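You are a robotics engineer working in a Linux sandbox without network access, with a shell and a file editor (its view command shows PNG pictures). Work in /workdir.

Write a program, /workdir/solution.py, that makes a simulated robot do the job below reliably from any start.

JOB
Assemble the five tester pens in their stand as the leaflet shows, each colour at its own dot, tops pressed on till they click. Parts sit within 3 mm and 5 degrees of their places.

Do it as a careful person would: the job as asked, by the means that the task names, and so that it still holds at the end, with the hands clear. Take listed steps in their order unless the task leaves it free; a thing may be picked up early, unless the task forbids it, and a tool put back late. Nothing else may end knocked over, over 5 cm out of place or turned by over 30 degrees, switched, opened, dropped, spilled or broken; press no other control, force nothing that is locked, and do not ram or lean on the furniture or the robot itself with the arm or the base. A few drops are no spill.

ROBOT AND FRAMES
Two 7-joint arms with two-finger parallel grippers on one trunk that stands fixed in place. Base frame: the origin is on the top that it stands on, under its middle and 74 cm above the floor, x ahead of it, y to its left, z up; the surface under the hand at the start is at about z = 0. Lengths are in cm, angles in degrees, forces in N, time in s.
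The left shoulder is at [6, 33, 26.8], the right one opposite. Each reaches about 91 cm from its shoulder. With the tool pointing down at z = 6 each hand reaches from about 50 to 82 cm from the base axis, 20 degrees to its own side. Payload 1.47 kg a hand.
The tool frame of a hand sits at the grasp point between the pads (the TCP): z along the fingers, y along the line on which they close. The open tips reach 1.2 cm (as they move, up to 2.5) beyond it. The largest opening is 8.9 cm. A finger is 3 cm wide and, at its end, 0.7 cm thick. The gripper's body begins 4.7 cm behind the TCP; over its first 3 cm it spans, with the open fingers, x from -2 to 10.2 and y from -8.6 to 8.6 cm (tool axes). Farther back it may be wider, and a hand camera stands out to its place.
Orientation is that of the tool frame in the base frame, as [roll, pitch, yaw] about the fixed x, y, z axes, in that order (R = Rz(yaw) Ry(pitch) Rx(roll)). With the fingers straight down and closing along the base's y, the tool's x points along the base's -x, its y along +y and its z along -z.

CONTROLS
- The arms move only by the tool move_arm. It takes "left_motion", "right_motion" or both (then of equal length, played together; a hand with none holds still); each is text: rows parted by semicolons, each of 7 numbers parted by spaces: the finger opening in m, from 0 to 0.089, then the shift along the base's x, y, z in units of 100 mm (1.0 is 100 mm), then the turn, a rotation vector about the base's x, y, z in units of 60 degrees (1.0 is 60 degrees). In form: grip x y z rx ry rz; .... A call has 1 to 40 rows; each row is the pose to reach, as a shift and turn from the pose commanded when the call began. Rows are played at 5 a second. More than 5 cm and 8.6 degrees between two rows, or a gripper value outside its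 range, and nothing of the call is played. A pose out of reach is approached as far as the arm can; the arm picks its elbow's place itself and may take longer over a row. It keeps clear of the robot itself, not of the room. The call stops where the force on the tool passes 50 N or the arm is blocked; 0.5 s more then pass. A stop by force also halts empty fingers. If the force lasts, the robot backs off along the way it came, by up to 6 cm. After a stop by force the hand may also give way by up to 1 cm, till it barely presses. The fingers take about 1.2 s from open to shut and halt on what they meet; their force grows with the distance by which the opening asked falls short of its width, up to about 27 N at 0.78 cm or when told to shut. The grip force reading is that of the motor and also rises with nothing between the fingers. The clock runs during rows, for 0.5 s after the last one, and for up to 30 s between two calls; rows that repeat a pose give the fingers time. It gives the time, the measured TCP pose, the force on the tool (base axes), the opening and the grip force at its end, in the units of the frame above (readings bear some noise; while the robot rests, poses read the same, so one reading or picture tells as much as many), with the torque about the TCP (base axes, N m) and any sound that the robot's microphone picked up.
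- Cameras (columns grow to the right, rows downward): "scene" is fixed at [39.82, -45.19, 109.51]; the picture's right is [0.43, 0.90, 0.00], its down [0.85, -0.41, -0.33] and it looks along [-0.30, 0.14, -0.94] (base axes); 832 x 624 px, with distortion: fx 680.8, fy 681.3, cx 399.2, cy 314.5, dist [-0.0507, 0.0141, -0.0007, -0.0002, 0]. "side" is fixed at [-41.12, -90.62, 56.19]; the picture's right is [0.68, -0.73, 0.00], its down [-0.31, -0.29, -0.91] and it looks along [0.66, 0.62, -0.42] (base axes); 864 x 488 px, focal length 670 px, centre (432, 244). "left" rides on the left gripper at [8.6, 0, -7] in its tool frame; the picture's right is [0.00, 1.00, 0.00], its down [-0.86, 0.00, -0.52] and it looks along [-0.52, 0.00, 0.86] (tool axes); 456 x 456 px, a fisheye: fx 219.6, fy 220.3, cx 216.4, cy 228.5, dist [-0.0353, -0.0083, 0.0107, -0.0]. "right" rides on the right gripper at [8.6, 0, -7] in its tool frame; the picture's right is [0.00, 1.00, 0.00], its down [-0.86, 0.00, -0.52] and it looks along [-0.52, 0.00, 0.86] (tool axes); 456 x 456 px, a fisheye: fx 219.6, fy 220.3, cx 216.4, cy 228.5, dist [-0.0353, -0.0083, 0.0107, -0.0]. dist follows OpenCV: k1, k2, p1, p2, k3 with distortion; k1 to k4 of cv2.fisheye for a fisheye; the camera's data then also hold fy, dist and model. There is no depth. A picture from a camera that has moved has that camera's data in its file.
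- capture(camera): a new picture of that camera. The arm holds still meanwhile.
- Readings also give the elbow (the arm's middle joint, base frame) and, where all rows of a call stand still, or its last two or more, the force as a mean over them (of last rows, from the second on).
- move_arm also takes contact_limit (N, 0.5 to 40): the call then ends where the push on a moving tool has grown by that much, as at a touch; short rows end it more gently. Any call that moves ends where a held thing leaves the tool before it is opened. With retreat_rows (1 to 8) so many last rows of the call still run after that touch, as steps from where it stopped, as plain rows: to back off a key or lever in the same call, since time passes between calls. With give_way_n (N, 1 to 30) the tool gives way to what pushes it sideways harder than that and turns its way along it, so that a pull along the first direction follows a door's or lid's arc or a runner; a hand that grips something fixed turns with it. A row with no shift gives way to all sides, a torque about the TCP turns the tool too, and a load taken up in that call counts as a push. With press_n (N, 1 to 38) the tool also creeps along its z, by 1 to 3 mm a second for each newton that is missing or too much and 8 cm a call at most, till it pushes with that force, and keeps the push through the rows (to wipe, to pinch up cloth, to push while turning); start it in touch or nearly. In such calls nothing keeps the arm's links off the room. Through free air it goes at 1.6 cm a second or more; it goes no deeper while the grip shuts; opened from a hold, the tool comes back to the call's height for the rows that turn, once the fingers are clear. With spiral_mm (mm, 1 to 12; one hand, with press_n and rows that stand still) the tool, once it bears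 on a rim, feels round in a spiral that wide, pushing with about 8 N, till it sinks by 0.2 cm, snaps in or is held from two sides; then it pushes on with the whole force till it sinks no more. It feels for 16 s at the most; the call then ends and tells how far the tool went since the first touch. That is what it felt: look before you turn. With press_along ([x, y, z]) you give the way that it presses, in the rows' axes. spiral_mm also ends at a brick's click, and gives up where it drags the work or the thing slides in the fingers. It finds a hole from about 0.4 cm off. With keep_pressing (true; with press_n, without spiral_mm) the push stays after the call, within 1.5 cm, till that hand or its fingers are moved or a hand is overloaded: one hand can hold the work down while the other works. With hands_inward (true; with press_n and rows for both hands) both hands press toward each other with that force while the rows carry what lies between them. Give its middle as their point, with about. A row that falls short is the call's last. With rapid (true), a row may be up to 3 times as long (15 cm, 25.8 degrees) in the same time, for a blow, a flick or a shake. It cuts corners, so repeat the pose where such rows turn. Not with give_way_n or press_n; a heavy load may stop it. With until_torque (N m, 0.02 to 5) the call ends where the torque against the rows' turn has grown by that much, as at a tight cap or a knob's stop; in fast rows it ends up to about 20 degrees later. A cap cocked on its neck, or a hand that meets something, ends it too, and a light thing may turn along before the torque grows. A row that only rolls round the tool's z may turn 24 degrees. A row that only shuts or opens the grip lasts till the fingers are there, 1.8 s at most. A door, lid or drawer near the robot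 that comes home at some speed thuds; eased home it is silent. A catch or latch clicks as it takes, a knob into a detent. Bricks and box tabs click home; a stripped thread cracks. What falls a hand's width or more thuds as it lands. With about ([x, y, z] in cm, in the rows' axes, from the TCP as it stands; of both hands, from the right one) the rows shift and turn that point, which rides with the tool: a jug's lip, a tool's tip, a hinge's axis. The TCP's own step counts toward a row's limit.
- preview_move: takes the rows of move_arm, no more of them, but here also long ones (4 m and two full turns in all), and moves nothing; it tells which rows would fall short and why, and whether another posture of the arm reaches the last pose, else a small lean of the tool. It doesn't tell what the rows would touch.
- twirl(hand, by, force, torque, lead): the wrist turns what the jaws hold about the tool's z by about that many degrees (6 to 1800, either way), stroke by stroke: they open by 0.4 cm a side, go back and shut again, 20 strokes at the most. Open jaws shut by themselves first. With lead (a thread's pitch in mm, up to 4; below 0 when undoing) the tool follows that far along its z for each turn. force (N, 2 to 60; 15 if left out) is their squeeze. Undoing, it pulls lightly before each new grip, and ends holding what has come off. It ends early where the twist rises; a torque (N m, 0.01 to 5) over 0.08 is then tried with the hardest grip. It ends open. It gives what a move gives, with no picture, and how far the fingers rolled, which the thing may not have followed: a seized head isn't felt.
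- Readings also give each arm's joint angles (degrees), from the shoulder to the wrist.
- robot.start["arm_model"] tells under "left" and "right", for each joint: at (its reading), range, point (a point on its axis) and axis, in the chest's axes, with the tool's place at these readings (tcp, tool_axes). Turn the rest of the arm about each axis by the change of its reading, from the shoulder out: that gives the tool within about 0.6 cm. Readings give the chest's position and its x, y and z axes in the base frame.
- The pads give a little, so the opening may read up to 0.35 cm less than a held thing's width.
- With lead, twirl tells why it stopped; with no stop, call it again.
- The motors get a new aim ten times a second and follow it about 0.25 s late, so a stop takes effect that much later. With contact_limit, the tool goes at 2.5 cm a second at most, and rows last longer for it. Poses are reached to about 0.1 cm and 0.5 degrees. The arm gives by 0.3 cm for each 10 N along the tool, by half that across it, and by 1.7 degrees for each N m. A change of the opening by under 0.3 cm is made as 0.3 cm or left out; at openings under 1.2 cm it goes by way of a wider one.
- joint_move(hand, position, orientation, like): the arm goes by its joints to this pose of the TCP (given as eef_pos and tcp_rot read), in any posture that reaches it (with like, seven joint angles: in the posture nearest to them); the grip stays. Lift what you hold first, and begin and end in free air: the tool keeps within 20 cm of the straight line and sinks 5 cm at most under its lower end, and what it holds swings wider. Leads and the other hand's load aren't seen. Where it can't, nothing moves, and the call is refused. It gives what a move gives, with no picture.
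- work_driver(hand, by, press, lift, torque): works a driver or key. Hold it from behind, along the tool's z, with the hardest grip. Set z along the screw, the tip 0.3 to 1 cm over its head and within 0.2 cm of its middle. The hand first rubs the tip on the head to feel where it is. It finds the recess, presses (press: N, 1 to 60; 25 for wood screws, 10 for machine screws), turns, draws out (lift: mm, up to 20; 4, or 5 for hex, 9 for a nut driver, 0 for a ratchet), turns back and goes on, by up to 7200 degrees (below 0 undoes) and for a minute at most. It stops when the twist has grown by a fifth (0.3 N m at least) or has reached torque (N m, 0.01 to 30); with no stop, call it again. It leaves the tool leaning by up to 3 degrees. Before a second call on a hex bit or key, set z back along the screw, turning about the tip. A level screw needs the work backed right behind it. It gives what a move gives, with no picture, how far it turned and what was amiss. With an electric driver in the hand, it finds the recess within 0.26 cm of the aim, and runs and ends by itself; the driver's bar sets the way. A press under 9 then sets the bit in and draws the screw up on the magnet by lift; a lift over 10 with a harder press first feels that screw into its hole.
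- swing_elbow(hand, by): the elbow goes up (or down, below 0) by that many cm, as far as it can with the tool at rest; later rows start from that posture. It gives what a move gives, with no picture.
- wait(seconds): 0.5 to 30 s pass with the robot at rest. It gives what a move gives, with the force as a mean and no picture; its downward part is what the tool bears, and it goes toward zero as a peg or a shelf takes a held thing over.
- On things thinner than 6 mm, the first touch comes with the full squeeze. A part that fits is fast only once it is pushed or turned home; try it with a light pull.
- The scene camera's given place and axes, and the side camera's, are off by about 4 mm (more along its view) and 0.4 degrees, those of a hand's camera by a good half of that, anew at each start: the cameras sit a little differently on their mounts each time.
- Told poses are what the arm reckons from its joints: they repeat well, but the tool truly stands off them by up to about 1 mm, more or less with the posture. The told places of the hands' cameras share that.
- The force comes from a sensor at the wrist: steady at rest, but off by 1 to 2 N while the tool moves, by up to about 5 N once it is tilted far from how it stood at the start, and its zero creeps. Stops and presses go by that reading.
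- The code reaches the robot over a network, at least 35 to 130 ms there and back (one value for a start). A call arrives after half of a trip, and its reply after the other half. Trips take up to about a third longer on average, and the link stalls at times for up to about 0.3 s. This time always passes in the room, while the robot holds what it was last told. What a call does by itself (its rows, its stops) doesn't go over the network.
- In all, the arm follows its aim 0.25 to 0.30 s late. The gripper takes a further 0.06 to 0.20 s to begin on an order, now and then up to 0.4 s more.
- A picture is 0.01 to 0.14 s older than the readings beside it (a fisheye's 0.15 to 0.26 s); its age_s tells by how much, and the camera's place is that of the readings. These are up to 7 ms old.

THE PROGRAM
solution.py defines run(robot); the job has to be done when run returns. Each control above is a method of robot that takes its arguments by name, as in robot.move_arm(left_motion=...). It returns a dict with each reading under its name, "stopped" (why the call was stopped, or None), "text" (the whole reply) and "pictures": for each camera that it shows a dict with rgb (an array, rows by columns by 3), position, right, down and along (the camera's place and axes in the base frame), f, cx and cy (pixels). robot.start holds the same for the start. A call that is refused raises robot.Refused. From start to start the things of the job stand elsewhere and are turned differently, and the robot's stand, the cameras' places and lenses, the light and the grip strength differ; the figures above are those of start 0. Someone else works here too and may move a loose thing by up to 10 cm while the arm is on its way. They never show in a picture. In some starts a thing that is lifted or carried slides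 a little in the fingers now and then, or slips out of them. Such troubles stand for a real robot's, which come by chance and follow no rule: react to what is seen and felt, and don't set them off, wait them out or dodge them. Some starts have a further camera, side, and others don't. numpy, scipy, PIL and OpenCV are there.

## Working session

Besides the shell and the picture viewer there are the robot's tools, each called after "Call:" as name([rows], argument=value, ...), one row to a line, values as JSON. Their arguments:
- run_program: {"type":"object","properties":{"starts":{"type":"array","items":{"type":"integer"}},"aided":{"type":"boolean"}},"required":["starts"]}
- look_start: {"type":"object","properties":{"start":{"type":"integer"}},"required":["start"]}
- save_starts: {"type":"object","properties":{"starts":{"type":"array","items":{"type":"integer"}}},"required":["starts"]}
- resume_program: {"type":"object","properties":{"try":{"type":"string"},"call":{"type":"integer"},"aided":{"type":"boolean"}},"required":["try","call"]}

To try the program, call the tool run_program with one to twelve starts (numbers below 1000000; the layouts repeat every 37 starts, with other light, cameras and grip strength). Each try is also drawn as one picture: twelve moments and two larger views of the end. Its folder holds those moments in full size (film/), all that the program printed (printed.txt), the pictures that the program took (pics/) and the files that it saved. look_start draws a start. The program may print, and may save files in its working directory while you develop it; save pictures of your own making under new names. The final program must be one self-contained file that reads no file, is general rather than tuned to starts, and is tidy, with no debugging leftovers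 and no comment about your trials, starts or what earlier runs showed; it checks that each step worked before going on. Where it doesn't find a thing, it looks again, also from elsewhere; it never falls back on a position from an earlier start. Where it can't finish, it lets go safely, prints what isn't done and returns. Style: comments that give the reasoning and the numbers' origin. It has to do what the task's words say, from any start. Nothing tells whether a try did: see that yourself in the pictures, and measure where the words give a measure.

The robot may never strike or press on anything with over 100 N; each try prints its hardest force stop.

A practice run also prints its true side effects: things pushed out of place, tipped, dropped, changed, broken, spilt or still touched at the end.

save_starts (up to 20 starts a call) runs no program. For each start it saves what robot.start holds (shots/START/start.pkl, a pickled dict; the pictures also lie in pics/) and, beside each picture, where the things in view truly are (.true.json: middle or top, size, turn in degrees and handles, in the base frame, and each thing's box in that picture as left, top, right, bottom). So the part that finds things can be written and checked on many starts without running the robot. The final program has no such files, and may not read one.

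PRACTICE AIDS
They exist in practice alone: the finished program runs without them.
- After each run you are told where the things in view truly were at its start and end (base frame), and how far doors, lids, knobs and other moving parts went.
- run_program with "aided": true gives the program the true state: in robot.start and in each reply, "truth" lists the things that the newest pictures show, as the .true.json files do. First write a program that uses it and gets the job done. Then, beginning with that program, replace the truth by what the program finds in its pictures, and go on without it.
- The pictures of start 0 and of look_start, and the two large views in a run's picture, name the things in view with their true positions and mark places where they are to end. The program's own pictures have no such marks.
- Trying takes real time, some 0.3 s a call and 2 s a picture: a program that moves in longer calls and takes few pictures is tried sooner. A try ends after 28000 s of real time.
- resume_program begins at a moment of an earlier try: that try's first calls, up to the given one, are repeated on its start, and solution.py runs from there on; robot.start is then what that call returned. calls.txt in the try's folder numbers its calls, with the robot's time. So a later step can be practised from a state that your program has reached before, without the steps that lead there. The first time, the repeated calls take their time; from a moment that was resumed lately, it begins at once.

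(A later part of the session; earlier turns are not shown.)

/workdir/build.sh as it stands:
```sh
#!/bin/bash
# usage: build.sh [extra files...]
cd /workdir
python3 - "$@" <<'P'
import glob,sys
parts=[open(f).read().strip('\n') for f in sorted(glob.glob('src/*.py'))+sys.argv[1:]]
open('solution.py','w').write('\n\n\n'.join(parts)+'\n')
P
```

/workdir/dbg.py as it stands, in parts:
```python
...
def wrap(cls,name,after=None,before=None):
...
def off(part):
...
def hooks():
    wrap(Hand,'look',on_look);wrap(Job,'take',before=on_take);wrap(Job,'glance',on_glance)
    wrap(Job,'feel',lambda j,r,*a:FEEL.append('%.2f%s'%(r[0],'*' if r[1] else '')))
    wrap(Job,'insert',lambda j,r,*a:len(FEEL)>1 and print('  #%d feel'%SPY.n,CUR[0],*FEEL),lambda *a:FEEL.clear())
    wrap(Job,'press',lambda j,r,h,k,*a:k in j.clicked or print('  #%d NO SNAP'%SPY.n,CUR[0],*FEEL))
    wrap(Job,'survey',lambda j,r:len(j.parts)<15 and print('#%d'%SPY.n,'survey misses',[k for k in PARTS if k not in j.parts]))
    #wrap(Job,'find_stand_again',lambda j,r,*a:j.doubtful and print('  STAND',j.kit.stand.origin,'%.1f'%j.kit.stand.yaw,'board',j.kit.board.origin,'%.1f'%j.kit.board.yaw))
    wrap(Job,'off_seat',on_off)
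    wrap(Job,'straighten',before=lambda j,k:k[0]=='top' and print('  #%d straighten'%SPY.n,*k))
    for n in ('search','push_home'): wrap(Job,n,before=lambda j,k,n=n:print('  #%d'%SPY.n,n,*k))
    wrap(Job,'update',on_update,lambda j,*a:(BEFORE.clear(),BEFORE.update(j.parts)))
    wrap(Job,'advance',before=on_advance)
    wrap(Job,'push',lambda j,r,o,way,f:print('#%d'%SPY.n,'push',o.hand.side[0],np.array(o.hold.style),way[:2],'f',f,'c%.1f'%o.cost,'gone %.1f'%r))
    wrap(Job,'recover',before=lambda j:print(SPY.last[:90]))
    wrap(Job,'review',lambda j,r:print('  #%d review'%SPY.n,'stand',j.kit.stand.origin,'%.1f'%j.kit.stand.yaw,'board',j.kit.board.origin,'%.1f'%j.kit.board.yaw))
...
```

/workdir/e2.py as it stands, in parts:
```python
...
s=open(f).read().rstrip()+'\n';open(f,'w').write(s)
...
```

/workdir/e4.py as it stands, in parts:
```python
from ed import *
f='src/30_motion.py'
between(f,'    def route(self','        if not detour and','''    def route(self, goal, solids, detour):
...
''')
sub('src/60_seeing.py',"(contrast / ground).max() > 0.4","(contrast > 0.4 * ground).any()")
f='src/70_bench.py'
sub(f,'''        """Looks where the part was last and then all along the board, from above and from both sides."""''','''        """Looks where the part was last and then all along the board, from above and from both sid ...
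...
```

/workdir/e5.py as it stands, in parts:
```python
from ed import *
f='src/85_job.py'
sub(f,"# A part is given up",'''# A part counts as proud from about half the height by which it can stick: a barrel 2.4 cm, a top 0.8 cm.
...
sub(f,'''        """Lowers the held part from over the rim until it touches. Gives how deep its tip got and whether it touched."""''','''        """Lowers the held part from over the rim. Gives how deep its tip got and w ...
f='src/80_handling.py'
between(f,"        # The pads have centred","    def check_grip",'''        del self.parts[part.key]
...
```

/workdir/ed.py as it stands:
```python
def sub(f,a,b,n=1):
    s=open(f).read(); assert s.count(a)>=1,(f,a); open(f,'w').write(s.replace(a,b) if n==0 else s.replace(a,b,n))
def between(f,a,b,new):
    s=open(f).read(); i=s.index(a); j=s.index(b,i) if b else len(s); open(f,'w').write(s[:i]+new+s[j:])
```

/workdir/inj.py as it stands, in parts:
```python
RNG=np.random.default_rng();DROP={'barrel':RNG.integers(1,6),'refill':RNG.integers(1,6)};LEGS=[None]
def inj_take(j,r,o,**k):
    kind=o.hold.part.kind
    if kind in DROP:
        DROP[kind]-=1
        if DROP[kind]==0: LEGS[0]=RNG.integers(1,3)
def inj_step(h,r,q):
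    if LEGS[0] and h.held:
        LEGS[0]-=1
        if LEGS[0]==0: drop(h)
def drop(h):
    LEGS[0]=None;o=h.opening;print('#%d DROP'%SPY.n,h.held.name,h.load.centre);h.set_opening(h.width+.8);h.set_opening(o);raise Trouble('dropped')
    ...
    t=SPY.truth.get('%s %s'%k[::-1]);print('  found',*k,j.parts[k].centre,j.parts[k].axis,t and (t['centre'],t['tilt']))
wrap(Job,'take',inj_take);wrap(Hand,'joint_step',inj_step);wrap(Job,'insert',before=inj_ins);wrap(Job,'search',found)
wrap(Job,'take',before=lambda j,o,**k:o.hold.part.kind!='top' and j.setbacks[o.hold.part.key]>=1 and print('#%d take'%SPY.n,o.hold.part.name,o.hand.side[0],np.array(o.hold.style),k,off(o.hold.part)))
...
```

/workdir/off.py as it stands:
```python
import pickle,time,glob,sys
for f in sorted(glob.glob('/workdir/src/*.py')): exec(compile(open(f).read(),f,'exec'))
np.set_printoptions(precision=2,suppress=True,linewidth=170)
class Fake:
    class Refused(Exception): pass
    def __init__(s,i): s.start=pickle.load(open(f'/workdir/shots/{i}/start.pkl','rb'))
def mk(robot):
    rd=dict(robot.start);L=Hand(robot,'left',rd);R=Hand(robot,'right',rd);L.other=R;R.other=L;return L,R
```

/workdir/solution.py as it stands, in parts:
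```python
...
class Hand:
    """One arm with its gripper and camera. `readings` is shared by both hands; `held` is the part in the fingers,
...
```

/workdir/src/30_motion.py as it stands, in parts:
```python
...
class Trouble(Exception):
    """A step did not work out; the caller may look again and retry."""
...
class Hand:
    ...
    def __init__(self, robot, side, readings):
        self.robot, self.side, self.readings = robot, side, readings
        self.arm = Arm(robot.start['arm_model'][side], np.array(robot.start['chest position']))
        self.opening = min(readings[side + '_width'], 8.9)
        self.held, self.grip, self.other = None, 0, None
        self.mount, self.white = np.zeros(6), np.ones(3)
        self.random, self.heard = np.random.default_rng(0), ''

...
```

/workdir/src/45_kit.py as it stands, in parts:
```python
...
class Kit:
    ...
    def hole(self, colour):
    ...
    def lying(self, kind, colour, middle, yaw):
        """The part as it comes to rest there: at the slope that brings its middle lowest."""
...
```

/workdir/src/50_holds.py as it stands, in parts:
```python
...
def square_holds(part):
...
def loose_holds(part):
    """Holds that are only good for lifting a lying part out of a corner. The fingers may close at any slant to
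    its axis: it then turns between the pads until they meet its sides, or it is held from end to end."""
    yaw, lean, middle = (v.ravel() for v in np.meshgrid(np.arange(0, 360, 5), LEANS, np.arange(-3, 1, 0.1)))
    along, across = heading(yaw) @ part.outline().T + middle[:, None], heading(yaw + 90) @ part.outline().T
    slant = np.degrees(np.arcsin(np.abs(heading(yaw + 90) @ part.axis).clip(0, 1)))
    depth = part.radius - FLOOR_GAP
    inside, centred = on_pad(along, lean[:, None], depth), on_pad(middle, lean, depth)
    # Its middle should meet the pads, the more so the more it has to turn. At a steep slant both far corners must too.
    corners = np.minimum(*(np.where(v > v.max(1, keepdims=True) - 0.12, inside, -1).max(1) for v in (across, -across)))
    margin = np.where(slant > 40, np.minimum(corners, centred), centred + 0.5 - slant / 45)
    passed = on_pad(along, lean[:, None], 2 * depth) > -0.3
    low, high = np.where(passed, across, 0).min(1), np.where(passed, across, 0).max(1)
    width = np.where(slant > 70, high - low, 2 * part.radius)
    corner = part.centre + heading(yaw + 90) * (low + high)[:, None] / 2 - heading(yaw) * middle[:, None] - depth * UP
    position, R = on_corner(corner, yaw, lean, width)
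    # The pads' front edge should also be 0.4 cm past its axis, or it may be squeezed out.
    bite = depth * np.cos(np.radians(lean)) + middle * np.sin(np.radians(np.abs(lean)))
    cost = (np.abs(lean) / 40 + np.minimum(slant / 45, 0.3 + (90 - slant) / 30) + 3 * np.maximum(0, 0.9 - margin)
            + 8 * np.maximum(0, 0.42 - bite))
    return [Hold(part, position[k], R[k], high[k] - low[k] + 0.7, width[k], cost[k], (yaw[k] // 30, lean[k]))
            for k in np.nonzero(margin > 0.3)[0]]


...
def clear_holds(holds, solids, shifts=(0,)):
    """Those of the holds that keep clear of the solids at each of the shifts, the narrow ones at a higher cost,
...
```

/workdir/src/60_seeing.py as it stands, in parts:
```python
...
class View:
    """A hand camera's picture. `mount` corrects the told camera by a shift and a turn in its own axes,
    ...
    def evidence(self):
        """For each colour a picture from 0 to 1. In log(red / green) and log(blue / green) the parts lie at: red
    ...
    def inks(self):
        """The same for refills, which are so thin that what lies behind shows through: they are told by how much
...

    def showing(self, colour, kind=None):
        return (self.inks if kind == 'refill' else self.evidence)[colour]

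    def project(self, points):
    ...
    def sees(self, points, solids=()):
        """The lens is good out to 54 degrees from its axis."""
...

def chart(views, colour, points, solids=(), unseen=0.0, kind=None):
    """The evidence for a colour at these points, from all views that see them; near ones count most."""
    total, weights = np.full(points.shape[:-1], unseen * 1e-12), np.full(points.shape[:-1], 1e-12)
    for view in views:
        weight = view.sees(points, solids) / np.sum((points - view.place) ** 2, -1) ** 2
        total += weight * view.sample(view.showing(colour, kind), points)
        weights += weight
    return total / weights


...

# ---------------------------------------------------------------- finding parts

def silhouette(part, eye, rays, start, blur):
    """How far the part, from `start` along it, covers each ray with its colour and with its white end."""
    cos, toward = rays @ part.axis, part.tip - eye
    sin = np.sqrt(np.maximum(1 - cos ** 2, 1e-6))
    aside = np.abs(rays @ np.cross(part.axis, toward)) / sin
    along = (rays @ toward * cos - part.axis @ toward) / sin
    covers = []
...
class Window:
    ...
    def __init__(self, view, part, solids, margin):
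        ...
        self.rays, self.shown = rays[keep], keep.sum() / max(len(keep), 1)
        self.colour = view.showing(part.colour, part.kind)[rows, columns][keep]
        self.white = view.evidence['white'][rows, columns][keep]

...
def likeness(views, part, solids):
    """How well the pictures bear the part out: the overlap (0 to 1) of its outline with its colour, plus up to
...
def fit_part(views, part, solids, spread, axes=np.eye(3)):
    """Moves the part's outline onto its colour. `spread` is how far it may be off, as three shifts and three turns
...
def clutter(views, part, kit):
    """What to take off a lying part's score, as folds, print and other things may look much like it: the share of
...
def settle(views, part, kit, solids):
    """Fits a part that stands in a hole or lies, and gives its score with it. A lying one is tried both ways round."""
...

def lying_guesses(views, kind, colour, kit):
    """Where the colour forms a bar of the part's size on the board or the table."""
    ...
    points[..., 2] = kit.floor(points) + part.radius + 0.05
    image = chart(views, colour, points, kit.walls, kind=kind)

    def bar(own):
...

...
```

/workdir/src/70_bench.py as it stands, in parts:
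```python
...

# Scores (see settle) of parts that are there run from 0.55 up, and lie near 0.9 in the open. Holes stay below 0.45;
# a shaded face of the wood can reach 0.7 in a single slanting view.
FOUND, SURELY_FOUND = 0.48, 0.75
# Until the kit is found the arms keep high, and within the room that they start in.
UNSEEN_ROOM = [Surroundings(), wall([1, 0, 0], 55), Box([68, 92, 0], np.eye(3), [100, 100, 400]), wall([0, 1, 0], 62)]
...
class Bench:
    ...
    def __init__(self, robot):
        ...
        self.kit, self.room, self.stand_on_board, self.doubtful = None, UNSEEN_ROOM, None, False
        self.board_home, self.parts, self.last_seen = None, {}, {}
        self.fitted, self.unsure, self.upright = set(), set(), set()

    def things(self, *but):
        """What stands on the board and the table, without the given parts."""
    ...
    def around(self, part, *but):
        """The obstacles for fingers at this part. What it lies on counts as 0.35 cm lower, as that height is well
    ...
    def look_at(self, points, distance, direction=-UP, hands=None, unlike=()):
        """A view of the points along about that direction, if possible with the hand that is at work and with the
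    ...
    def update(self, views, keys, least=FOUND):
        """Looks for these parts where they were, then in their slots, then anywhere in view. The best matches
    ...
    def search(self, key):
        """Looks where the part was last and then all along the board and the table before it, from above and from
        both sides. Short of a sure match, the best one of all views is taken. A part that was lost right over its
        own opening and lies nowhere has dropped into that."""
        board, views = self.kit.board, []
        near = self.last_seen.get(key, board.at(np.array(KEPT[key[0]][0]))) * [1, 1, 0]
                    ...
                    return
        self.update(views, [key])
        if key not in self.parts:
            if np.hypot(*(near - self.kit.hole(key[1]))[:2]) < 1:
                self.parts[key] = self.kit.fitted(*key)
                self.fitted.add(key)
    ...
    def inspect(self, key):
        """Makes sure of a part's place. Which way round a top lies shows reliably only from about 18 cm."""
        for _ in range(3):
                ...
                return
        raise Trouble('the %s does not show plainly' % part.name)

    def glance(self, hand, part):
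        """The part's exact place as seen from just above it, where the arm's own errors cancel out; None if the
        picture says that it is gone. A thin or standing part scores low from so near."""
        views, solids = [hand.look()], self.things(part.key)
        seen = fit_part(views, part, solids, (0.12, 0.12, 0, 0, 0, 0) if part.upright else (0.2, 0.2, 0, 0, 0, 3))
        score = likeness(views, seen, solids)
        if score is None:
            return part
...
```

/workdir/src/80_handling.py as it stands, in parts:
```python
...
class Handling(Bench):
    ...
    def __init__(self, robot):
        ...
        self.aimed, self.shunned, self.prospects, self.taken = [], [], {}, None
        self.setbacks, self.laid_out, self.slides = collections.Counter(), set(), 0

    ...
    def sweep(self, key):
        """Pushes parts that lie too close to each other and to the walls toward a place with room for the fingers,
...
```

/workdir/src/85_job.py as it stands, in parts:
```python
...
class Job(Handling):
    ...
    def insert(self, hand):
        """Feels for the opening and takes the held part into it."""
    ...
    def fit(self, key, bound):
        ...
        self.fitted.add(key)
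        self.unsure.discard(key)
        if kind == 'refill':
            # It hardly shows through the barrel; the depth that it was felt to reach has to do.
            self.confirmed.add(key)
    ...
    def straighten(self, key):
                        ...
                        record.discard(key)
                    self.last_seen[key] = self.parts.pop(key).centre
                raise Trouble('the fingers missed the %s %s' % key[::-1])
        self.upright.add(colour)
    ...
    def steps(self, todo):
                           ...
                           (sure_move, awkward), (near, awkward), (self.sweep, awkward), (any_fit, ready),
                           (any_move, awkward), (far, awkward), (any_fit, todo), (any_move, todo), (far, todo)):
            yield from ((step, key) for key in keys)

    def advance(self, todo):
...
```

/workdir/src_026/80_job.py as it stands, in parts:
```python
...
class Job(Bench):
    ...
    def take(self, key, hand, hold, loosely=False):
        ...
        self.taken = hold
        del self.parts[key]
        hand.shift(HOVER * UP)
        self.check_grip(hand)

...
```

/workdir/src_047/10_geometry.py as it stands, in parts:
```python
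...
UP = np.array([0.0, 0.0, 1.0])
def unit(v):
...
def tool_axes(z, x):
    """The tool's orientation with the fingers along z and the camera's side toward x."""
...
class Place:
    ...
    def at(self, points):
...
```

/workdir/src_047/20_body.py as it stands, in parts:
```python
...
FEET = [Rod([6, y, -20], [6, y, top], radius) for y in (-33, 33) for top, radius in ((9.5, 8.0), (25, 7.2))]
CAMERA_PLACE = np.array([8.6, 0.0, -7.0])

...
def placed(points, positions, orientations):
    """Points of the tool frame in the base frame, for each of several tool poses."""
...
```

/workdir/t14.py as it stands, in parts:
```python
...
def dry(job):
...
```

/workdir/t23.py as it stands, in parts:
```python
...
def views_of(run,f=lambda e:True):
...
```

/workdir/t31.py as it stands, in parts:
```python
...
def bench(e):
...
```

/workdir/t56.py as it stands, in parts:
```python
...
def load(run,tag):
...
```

View /workdir/v/a.png

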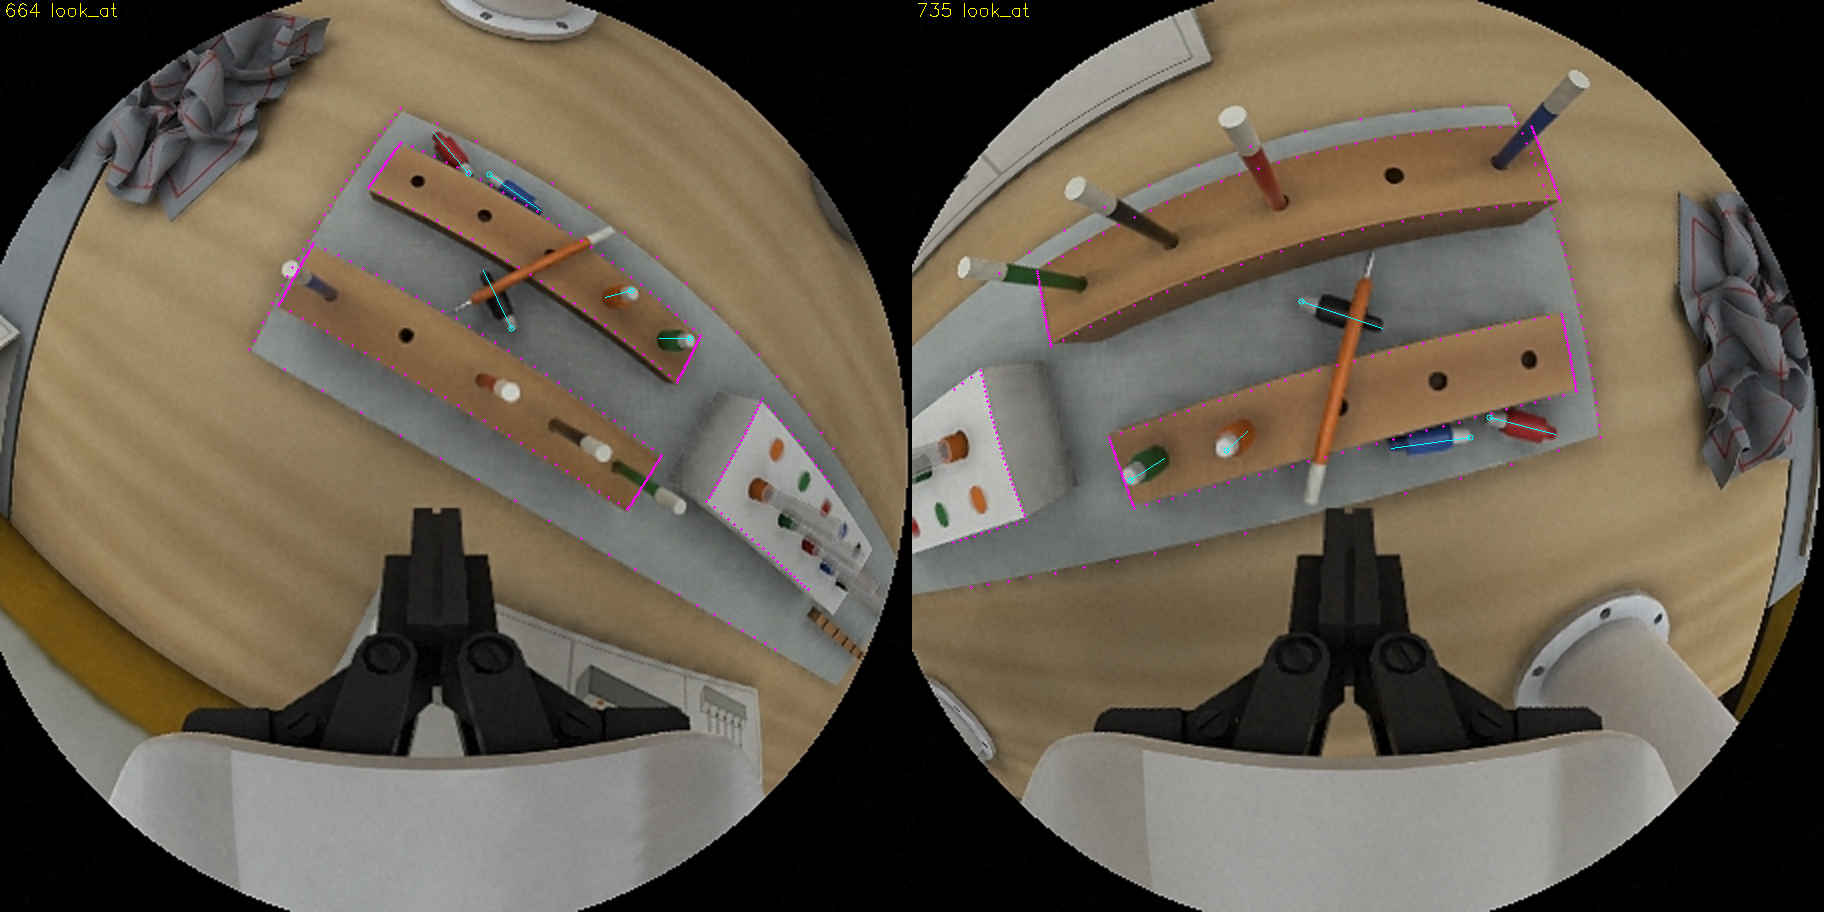

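```bash
cd /workdir; cat > t60.py <<'P'
from t31 import *
E=views_of('050_start162',lambda e:e['n'] in (664,668,735))
ims=[]
for e in E:
    j=bench(e);key=('refill','orange');solids=j.things(key);v=[e['view']]
    t=e['truth']['orange refill']
    for yaw in (145,-35):
        p=j.kit.lying(*key,np.array(t['centre']),yaw)
        print(e['n'],yaw,p.centre,p.axis,likeness(v,p,solids),clutter(v,p,j.kit),[(s,q.centre,q.axis) for s,q in [settle(v,p,j.kit,solids)]])
    print([(g.centre,g.axis) for g in lying_guesses(v,*key,j.kit)])
    ims.append(np.hstack([v[0].inks['orange'],v[0].evidence['orange']]))
cv2.imwrite('v/a.png',(np.vstack(ims[::2])*255).astype(np.uint8))
P
OMP_NUM_THREADS=1 python3 t60.py
```

```text
664 145 [ 28.7  -20.9    2.77] [-0.82  0.57  0.  ] 0.24692675885971474 0.0 [(np.float64(0.4904661966304724), array([ 28.51, -20.49,   2.77]), array([-0.87,  0.49,  0.  ]))]
664 -35 [ 28.7  -20.9    2.63] [ 0.79 -0.55 -0.28] 0.16189889701704913 0.0 [(np.float64(0.46471015105947294), array([ 28.29, -20.36,   2.77]), array([-0.87,  0.49,  0.  ]))]
[(array([ 28.26, -20.33,   2.77]), array([-0.87,  0.5 ,  0.  ])), (array([28.95, -3.6 ,  6.2 ]), array([0.  , 1.  , 0.02]))]
668 145 [ 28.7  -20.9    2.77] [-0.82  0.57  0.  ] 0.20778032949237246 0.0 [(np.float64(0.42050473406953137), array([ 28.72, -20.59,   2.77]), array([-0.87,  0.5 ,  0.  ]))]
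668 -35 [ 28.7  -20.9    2.63] [ 0.79 -0.55 -0.28] 0.13737150361336395 0.0 [(np.float64(0.40760554636307905), array([ 28.39, -20.41,   2.77]), array([-0.87,  0.5 ,  0.  ]))]
[(array([ 28.56, -20.54,   2.77]), array([-0.87,  0.5 ,  0.  ]))]
735 145 [ 28.7  -20.9    2.77] [-0.82  0.57  0.  ] 0.22922377119186818 0.0 [(np.float64(0.4452067322474645), array([ 28.75, -20.7 ,   2.77]), array([-0.86,  0.51,  0.  ]))]
735 -35 [ 28.7  -20.9    2.63] [ 0.79 -0.55 -0.28] 0.15348371971902283 0.0 [(np.float64(0.43400435952860034), array([ 28.36, -20.48,   2.77]), array([-0.86,  0.51,  0.  ]))]
[(array([ 28.68, -20.67,   2.77]), array([-0.87,  0.5 ,  0.  ])), (array([28.92, -1.25,  6.24]), array([0., 1., 0.]))]
```

View /workdir/v/a.png

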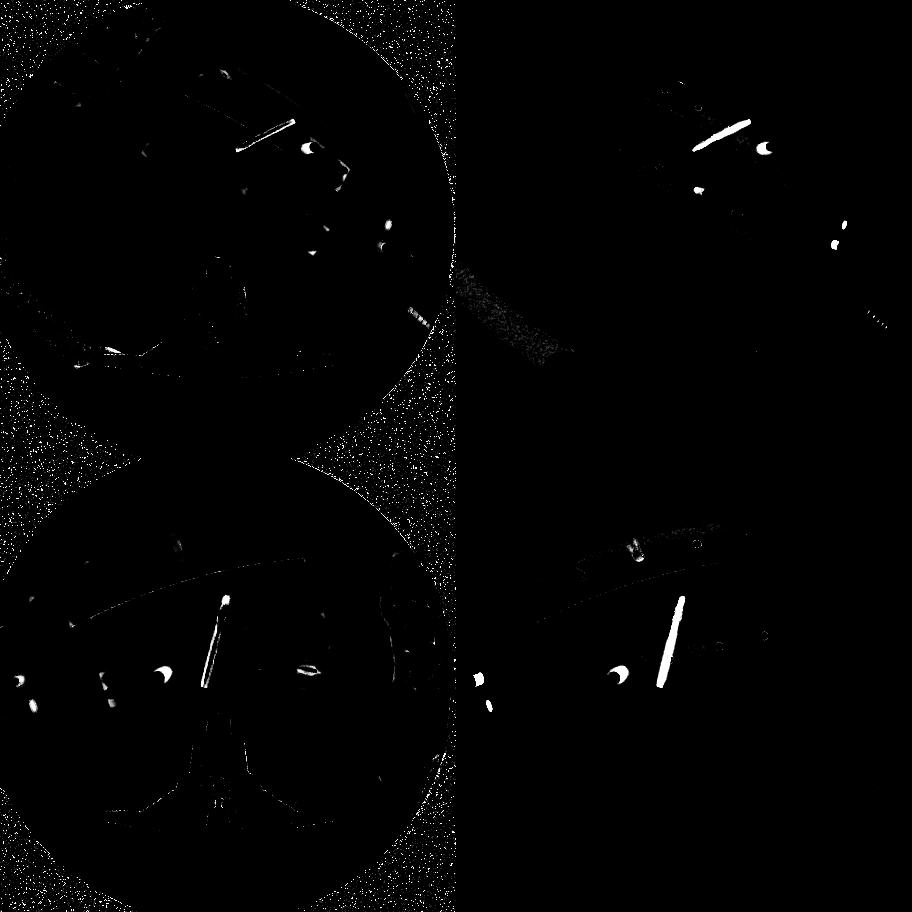

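```bash
cd /workdir; cat > t61.py <<'P'
from t31 import *
import os
orig=View.showing
variants={'ink':orig,'plain':lambda s,c,kind=None:s.evidence[c],'max':lambda s,c,kind=None:np.maximum(s.evidence[c],s.inks[c]) if kind=='refill' else s.evidence[c]}
for run in sorted(os.listdir('runs')):
    if not os.path.exists('runs/%s/log.pkl'%run) or int(run[:3])<40: continue
    try: E=views_of(run,lambda e:e['tag']=='look_at' and any('refill' in k and 60<t['tilt']<120 for k,t in e['truth'].items()))
    except Exception as x: continue
    n=0
    for e in E:
        j=bench(e);v=[e['view']]
        for name,t in e['truth'].items():
            if 'refill' in name and 60<t['tilt']<120 and n<5 and v[0].sees(np.array([t['centre']])).all():
                key=('refill',name.split()[0]);solids=j.things(key);out=[]
                for tag,f in variants.items():
                    View.showing=f
                    r=sorted((settle(v,g,j.kit,solids) for g in lying_guesses(v,*key,j.kit)),key=lambda m:-m[0])
                    good=[s for s,p in r if np.linalg.norm(p.centre-t['centre'])<1.2];bad=[s for s,p in r if np.linalg.norm(p.centre-t['centre'])>2]
                    out.append('%s %.2f/%.2f'%(tag,max(good,default=0),max(bad,default=0)))
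                print(run,e['n'],name,'%.0f'%np.linalg.norm(v[0].place-t['centre']),*out,flush=True);n+=1
P
OMP_NUM_THREADS=1 timeout 560 python3 t61.py
```

```text
045_start111 267 orange refill 15 ink 0.00/0.59 plain 0.00/0.57 max 0.00/0.57
045_start111 314 red refill 15 ink 0.00/0.18 plain 0.00/0.54 max 0.00/0.54
045_start111 359 black refill 15 ink 0.00/0.61 plain 0.00/0.62 max 0.00/0.62
045_start144 281 orange refill 15 ink 0.00/0.39 plain 0.00/0.53 max 0.00/0.52
045_start144 305 green refill 15 ink 0.00/0.08 plain 0.00/0.55 max 0.00/0.55
045_start144 329 red refill 15 ink 0.00/0.16 plain 0.00/0.45 max 0.00/0.44
046_start120 317 red refill 15 ink 0.00/0.16 plain 0.00/0.58 max 0.00/0.58
047_start128 268 orange refill 15 ink 0.00/0.57 plain 0.00/0.58 max 0.00/0.57
047_start128 311 red refill 15 ink 0.00/0.34 plain 0.00/0.59 max 0.00/0.59
047_start136 282 orange refill 15 ink 0.00/0.36 plain 0.00/0.47 max 0.00/0.47
047_start136 305 green refill 15 ink 0.00/0.37 plain 0.00/0.64 max 0.00/0.64
047_start136 331 red refill 15 ink 0.00/0.22 plain 0.00/0.50 max 0.00/0.49
047_start136 377 black refill 15 ink 0.00/0.59 plain 0.00/0.56 max 0.00/0.56
048_start136 281 orange refill 15 ink 0.00/0.46 plain 0.00/0.47 max 0.00/0.48
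048_start136 305 green refill 15 ink 0.00/0.29 plain 0.00/0.53 max 0.00/0.53
048_start136 377 black refill 15 ink 0.00/0.52 plain 0.00/0.57 max 0.00/0.57
049_start145 268 orange refill 16 ink 0.00/0.58 plain 0.00/0.61 max 0.00/0.60
050_start148 312 orange refill 26 ink 0.67/0.23 plain 0.71/0.22 max 0.71/0.24
050_start148 315 orange refill 30 ink 0.92/0.10 plain 0.88/0.01 max 0.88/0.05
050_start148 318 orange refill 18 ink 0.72/0.00 plain 0.73/0.00 max 0.73/0.00
050_start148 365 orange refill 18 ink 0.68/0.00 plain 0.75/0.00 max 0.75/0.00
050_start148 389 orange refill 18 ink 0.90/0.00 plain 0.92/0.00 max 0.92/0.00
050_start153 307 orange refill 25 ink 0.76/0.13 plain 0.78/0.33 max 0.79/0.31
050_start153 310 orange refill 18 ink 0.82/0.00 plain 0.90/0.29 max 0.89/0.30
050_start153 397 orange refill 42 ink 0.00/0.33 plain 0.00/0.00 max 0.00/0.36
050_start153 400 orange refill 33 ink 0.00/0.00 plain 0.45/0.44 max 0.45/0.41
050_start153 404 orange refill 49 ink 0.00/0.00 plain 0.00/0.00 max 0.00/0.00
050_start160 353 green refill 26 ink 0.75/0.07 plain 0.92/0.03 max 0.92/0.08
050_start160 361 green refill 27 ink 0.85/0.51 plain 0.92/0.00 max 0.95/0.04
050_start160 365 green refill 18 ink 0.61/0.00 plain 1.00/0.15 max 0.99/0.11
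050_start160 402 green refill 30 ink 0.93/0.49 plain 0.96/0.52 max 1.01/0.07
050_start160 448 green refill 13 ink 0.00/0.28 plain 0.00/0.24 max 0.00/0.24
050_start162 664 orange refill 24 ink 0.46/-0.03 plain 0.81/0.04 max 0.82/0.16
050_start162 668 orange refill 24 ink 0.41/0.00 plain 0.82/0.00 max 0.83/0.00
050_start162 671 orange refill 29 ink 0.00/0.00 plain 0.00/0.00 max 0.67/0.49
050_start162 674 orange refill 27 ink 0.63/0.40 plain 0.77/0.46 max 0.81/0.48
050_start162 677 orange refill 26 ink 0.00/0.06 plain 0.82/0.07 max 0.82/0.07
```

```bash
cd /workdir; cp -r src src_050; cat > /tmp/e.py <<'P'
import sys; sys.path.insert(0,'/workdir')
from ed import *
f='src/60_seeing.py'
sub(f,'''    def showing(self, colour, kind=None):
        return (self.inks if kind == 'refill' else self.evidence)[colour]
''','''    def showing(self, colour, part=None):
        """A lying refill is lit from above, and so shows its own colour too."""
        if not part or part.kind != 'refill':
            return self.evidence[colour]
        return self.inks[colour] if part.upright else np.maximum(self.inks[colour], self.evidence[colour])
''')
sub(f,'unseen=0.0, kind=None):','unseen=0.0, part=None):')
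sub(f,'view.showing(colour, kind), points)','view.showing(colour, part), points)')
sub(f,'view.showing(part.colour, part.kind)','view.showing(part.colour, part)')
sub(f,'kit.walls, kind=kind)','kit.walls, part=part)')
sub(f,'''def lying_guesses(''','''def propped(views, part, solids):
    """The part as it lies on top of others, if views from both sides plainly put it higher; else as it is."""
    fits = [fit_part(views, part.placed(part.tip + rise * UP, part.axis), solids, (1, 0.3, 0.3, 3, 15, 0),
                     tool_axes(part.axis, UP)) for rise in (0.6, 1.2, 1.8)]
    scores = [likeness(views, fit, solids) or 0 for fit in fits]
    best = fits[np.argmax(scores)]
    plain = max(scores) > max(FOUND, (likeness(views, part, solids) or 0) + 0.1)
    return best if plain and best.centre[2] > part.centre[2] + 0.5 else part


def lying_guesses(''')
sub(f,'''# ---------------------------------------------------------------- finding parts

''','''# ---------------------------------------------------------------- finding parts

# Scores (see settle) of parts that are there run from 0.55 up, and lie near 0.9 in the open. Holes stay below 0.45;
# a shaded face of the wood can reach 0.7 in a single slanting view.
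FOUND, SURELY_FOUND = 0.48, 0.75


''')
f='src/70_bench.py'
sub(f,'''# Scores (see settle) of parts that are there run from 0.55 up, and lie near 0.9 in the open. Holes stay below 0.45;
# a shaded face of the wood can reach 0.7 in a single slanting view.
FOUND, SURELY_FOUND = 0.48, 0.75
''','')
sub(f,'''        both sides. Short of a sure match, the best one of all views is taken. A part that was lost right over its
        own opening and lies nowhere has dropped into that."""
''','''        both sides. Short of a sure match, the best one of all views is taken. A part that was lost right over its
        own opening may have dropped into that; as a barrel or a top is checked there later, that is tried first."""
''')
sub(f,'''        self.update(views, [key])
        if key not in self.parts:
            if np.hypot(*(near - self.kit.hole(key[1]))[:2]) < 1:
''','''        over_opening = np.hypot(*(near - self.kit.hole(key[1]))[:2]) < 1
        self.update(views, [key], SURELY_FOUND if over_opening and key[0] != 'refill' else FOUND)
        if key not in self.parts:
            if over_opening:
''')
sub(f,'''        raise Trouble('the %s does not show plainly' % part.name)
''','''        raise Trouble('the %s does not show plainly' % part.name)

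    def inspect_height(self, key):
        part = self.parts[key]
        spine, aside = part.at(np.array([0.1, 0.5, 0.9]) * part.length), unit(np.cross(UP, part.axis))
        views = self.look_at(spine, 20, 0.5 * aside - UP) + self.look_at(spine, 20, -0.5 * aside - UP)
        if len(views) == 2:
            self.parts[key] = propped(views, part, self.things(key))
''')
sub(f,'''        """Makes sure of a part's place. Which way round a top lies shows reliably only from about 18 cm."""''',
'''        """Makes sure of a part's place, and after a setback also of how high it lies. Which way round a top lies
        shows reliably only from about 18 cm."""''')
sub(f,'''                self.unsure.discard(key)
                return
''','''                if self.setbacks[key] >= 1 and not self.parts[key].upright:
                    self.inspect_height(key)
                self.unsure.discard(key)
                return
''')
sub(f,'''        self.board_home, self.parts, self.last_seen = None, {}, {}
''','''        self.board_home, self.parts, self.last_seen, self.setbacks = None, {}, {}, collections.Counter()
''')
f='src/80_handling.py'
sub(f,'self.setbacks, self.laid_out, self.slides = collections.Counter(), set(), 0','self.laid_out, self.slides = set(), 0')
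f='src/85_job.py'
sub(f,'''                    self.last_seen[key] = self.parts.pop(key).centre
''','''                    del self.parts[key]
                    self.last_seen.pop(key, None)
''')
f='src/50_holds.py'
sub(f,'''    width = np.where(slant > 70, high - low, 2 * part.radius)
''','''    width = np.minimum(np.where(slant > 70, high - low, 2 * part.radius), WIDEST)
''')
sub(f,'for k in np.nonzero(margin > 0.3)[0]]','for k in np.nonzero((margin > 0.3) & (high - low + 0.7 < WIDEST))[0]]')
sub('src/20_body.py','CAMERA_PLACE = np.array([8.6, 0.0, -7.0])','CAMERA_PLACE, WIDEST = np.array([8.6, 0.0, -7.0]), 8.9')
sub('src/30_motion.py',"'_width'], 8.9)","'_width'], WIDEST)")
P
python3 /tmp/e.py; cat > t62.py <<'P'
from t31 import *
E=views_of('050_start148',lambda e:110<e['n']<235)
key=('barrel','red')
for e in E: print(e['n'],e['tag'],e['view'].place,key in e['parts'])
j=bench(E[-1]);p=j.parts[key]
for a,b in itertools.combinations(E,2):
    if np.linalg.norm(a['view'].place-b['view'].place)>12 and a['n']<160:
        q=propped([a['view'],b['view']],p,j.things(key));print(a['n'],b['n'],q.centre,q.axis)
P
OMP_NUM_THREADS=1 python3 t62.py | head -60
```

```text
115 look_at [21.84  7.75 21.16] False
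118 look_at [20.87  2.   26.46] False
121 look_at [20.15  2.87 19.98] True
126 glance [19.52 20.37 23.37] True
135 fit [28.33  0.73 14.34] True
147 glance [19.35  7.79 23.42] True
153 look_at [21.66  7.9  21.19] True
156 glance [19.39  7.84 23.42] True
162 look_at [21.65  7.87 21.18] True
169 glance [32.13  7.4  18.38] True
178 look_at [21.71  7.48 20.66] True
181 glance [32.01  7.47 18.35] True
187 look_at [21.7   7.41 20.64] True
191 glance [32.06  7.42 18.27] True
197 look_at [21.75  7.37 20.61] True
203 glance [18.1   7.34 23.02] True
209 look_at [21.72  7.34 20.63] True
212 glance [18.06  7.28 22.99] True
219 look_at [21.73  7.36 20.63] True
222 glance [18.08  7.34 23.02] True
228 look_at [20.15  2.39 19.42] True
230 look_at [20.16  2.39 19.42] True
232 look_at [20.16  2.39 19.42] True
115 126 [20.16  2.63  3.44] [0.36 0.92 0.16]
118 126 [20.15  2.52  3.29] [0.36 0.92 0.14]
118 135 [20.17  2.53  3.12] [0.37 0.91 0.18]
118 169 [20.22  2.5   3.43] [0.39 0.91 0.15]
118 181 [20.23  2.53  3.5 ] [0.38 0.91 0.16]
118 191 [20.22  2.53  3.42] [0.38 0.91 0.14]
121 126 [20.15  2.58  3.37] [0.36 0.92 0.15]
121 169 [20.18  2.54  3.39] [0.38 0.91 0.15]
121 181 [20.18  2.56  3.46] [0.38 0.91 0.15]
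121 191 [20.17  2.56  3.39] [0.38 0.91 0.15]
126 135 [20.08  2.39  3.19] [0.36 0.92 0.12]
126 147 [20.15  2.49  3.27] [0.36 0.92 0.14]
126 153 [20.11  2.68  3.52] [0.37 0.92 0.15]
126 156 [20.09  2.57  3.41] [0.36 0.92 0.15]
126 162 [20.09  2.7   3.56] [0.37 0.92 0.15]
126 169 [20.13  2.43  3.29] [0.38 0.92 0.13]
126 178 [20.07  2.49  3.39] [0.37 0.92 0.14]
126 181 [20.1   2.45  3.33] [0.38 0.92 0.13]
126 187 [20.08  2.51  3.41] [0.37 0.92 0.15]
126 191 [20.13  2.46  3.28] [0.38 0.92 0.12]
126 197 [20.07  2.54  3.43] [0.37 0.92 0.14]
126 203 [20.05  2.5   3.37] [0.37 0.92 0.15]
126 209 [20.06  2.55  3.43] [0.37 0.92 0.15]
126 212 [20.06  2.5   3.36] [0.37 0.92 0.15]
126 219 [20.06  2.58  3.48] [0.37 0.92 0.15]
126 222 [20.04  2.52  3.39] [0.37 0.92 0.15]
126 228 [20.03  2.49  3.42] [0.37 0.92 0.15]
126 230 [20.04  2.49  3.41] [0.37 0.92 0.15]
126 232 [20.04  2.49  3.41] [0.37 0.92 0.15]
135 147 [20.18  2.38  2.84] [0.37 0.92 0.12]
135 156 [20.11  2.39  2.85] [0.37 0.92 0.12]
135 203 [20.07  2.36  2.88] [0.37 0.92 0.14]
135 212 [20.07  2.42  3.14] [0.37 0.92 0.16]
135 222 [20.05  2.36  2.92] [0.37 0.92 0.14]
147 169 [20.2   2.5   3.39] [0.38 0.91 0.14]
147 181 [20.19  2.53  3.46] [0.38 0.91 0.15]
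147 191 [20.2   2.53  3.39] [0.38 0.91 0.14]
```

```bash
cd /workdir; cat > t63.py <<'P'
from t56 import *
from t14 import dry
j=load('050_start153',385);key=('refill','orange');p=j.parts[key];print(p.centre,p.axis,j.kit.board.origin,(p.centre-j.kit.board.origin))
for k,q in j.parts.items():
    if k not in j.fitted: print(k,q.centre-j.kit.board.origin,q.axis)
so=j.around(p,key)
print(len(square_holds(p)),len(clear_holds(square_holds(p),so)),len(loose_holds(p)),len(clear_holds(loose_holds(p),so)))
log=dry(j);print(j.sweep(key),log)
P
OMP_NUM_THREADS=1 python3 t63.py; OMP_NUM_THREADS=1 python3 t23.py 050_start153 310
```

```text
[ 25.1  -41.83   1.18] [ 0.1  -0.99  0.  ] [ 26.75 -14.53   0.88] [ -1.66 -27.3    0.3 ]
('top', 'red') [  5.31 -36.99   0.65] [1.   0.06 0.  ]
('top', 'orange') [ -6.99 -22.1    0.65] [-0.27  0.96  0.  ]
('top', 'green') [ -7.22 -15.68   0.65] [ 0.41 -0.91  0.  ]
('top', 'black') [ -0.6  -25.82   0.65] [-0.85  0.53  0.  ]
('top', 'blue') [ -6.89 -31.01   0.65] [-0.16 -0.99  0.  ]
('refill', 'orange') [ -1.66 -27.3    0.3 ] [ 0.1  -0.99  0.  ]
6 0 2652 0
True ['r 0,-6 c4.1']
```

View /workdir/v/a.png

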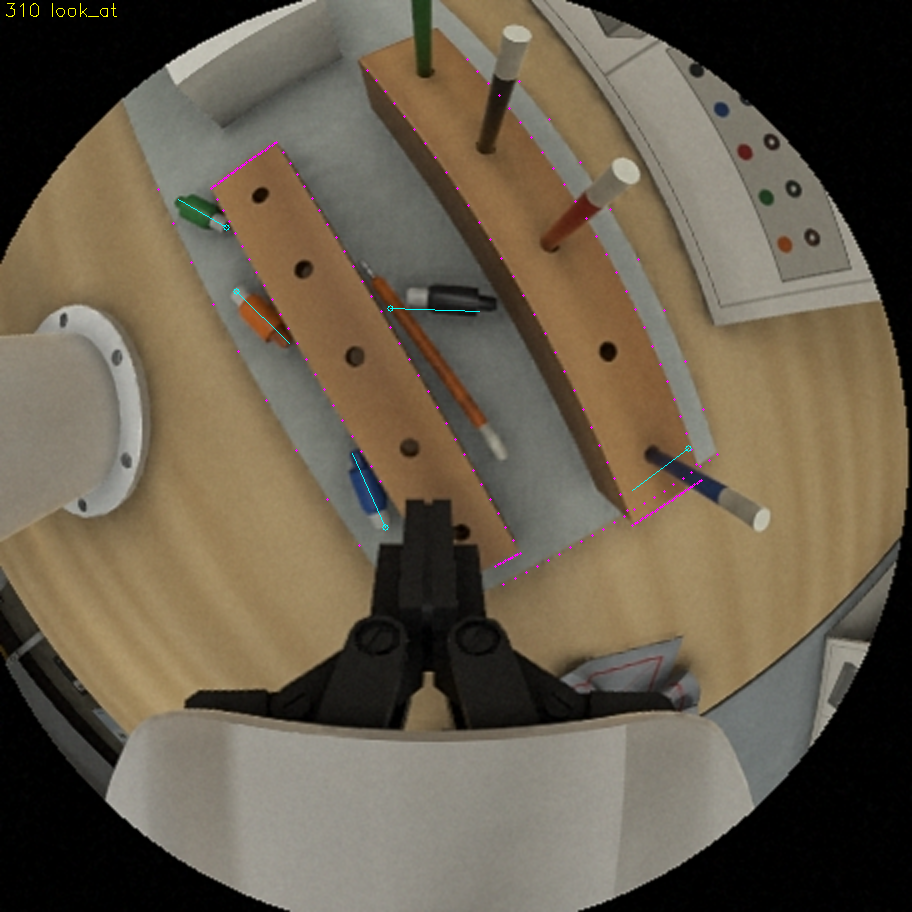

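```bash
cd /workdir; python3 - <<'P'
from ed import *
sub('src/85_job.py','''                           (any_move, awkward), (far, awkward), (any_fit, todo), (any_move, todo), (far, todo)):
''','''                           (any_move, awkward), (far, awkward), (any_fit, todo), (any_move, todo),
                           (self.sweep, todo), (far, todo)):
''')
P
grep -h "slipped\|left the tool\|leaves the" runs/0[34]*/printed.txt | sort | uniq -c | sort -rn | head -20; grep "HELD off" runs/0[34]*/printed.txt | python3 -c "
import sys,re
for l in sys.stdin:
    m=re.search(r'HELD off (\w+) (\w+) \[(.*)\] tilt (\d+)',l)
    if m:
        v=[float(x) for x in m.group(3).split()]
        if m.group(2)!='top' and (sum(x*x for x in v)**.5>.45 or int(m.group(4))>3): print(l.strip()[5:])
" | head -40
```

```text
      5 Setback: the black top slipped from the fingers
      4 Setback: the red top slipped from the fingers
      1 Setback: the blue top slipped from the fingers
      1   #551 move r [27.4, 26.94, 10.79] F [0.4, -0.6, 0.5] w 0.0 ['stopped in row 1 (right hand): the held thing left the tool; the commanded pose is now the measured one']
      1   #547 move r [24.44, -57.63, 8.86] F [0.5, 0.0, -1.6] w 0.0 ['stopped in row 2 (right hand): the held thing left the tool; the commanded pose is now the measured one']
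      1   #512 join r [26.12, -52.07, 11.26] F [-0.3, -2.4, 1.1] w 0.0 ['stopped (right hand): the held thing left the tool; the commanded pose is now the measured one']
      1   #501 move r [24.34, 28.07, 10.57] F [0.7, -1.1, 0.4] w 0.36 ['stopped in row 4 (right hand): the held thing left the tool; the commanded pose is now the measured one']
      1   #490 move r [26.58, -46.53, 3.7] F [-0.2, -0.4, 0.1] w 1.23 ['stopped in row 1 (right hand): the held thing left the tool; the commanded pose is now the measured one']
      1   #482 move l [21.28, -32.1, 4.65] F [0.4, 1.9, 4.1] w 0.96 ['stopped in row 4 (left hand): the held thing left the tool; the commanded pose is now the measured one']
      1   #474 join r [17.46, -55.79, 10.91] F [-0.4, -0.2, 0.1] w 0.0 ['stopped (right hand): the held thing left the tool; the commanded pose is now the measured one']
      1   #468 join r [36.56, -31.43, 14.01] F [-0.5, -0.2, -1.2] w 0.44 ['heard: thud', 'stopped (right hand): the held thing left the tool; the commanded pose is now the measured one']
      1   #425 move l [27.12, 11.43, 8.8] F [0.7, -0.1, 0.4] w 0.08 ["left joints allow a turn about the tool's z of: [30.0, -330.0]", 'stopped in row 3 (left hand): the held thing left the tool; the commanded pose is now the measured one']
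      1   #406 join r [19.75, -52.85, 10.71] F [0.1, 0.2, -0.1] w 0.0 ['stopped (right hand): the held thing left the tool; the commanded pose is now the measured one']
      1   #403 join l [31.37, -26.89, 18.09] F [-0.3, 2.2, -4.3] w 0.0 ['stopped (left hand): the held thing left the tool; the commanded pose is now the measured one']
      1   #1187 join l [17.95, -21.9, 8.69] F [1.0, 2.4, 1.2] w 0.0 ['stopped (left hand): the held thing left the tool; the commanded pose is now the measured one']
049_start138/printed.txt:  #270 HELD off orange refill [-0.36 -0.12 -0.04] tilt 20
```

```bash
cd /workdir; python3 - <<'P'
from ed import *
sub('dbg.py',"    wrap(Job,'advance',before=on_advance)","    wrap(Job,'advance',before=on_advance)\n    wrap(Job,'inspect_height',lambda j,r,k:(j.parts[k] is not BEFORE.get('h')) and print('  #%d PROPPED'%SPY.n,*k,BEFORE['h'].centre,j.parts[k].centre,off(j.parts[k])),lambda j,k:BEFORE.update(h=j.parts[k]))")
sub('inj.py',"LEGS[0]=RNG.integers(1,3)","LEGS[0]=1")
sub('inj.py',"""def inj_step(h,r,q):
    if LEGS[0] and h.held:
        LEGS[0]-=1
        if LEGS[0]==0: drop(h)
""","""def inj_step(h,q):
    if LEGS[0] and h.held:
        OLD(h,h.q+RNG.uniform(.1,.9)*(q-h.q));drop(h)
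OLD=Hand.joint_step
""")
sub('inj.py',"wrap(Hand,'joint_step',inj_step)","wrap(Hand,'joint_step',before=inj_step)")
P
./build.sh dbg.py inj.py; python3 -m py_compile solution.py
```

```text
(no output)
```

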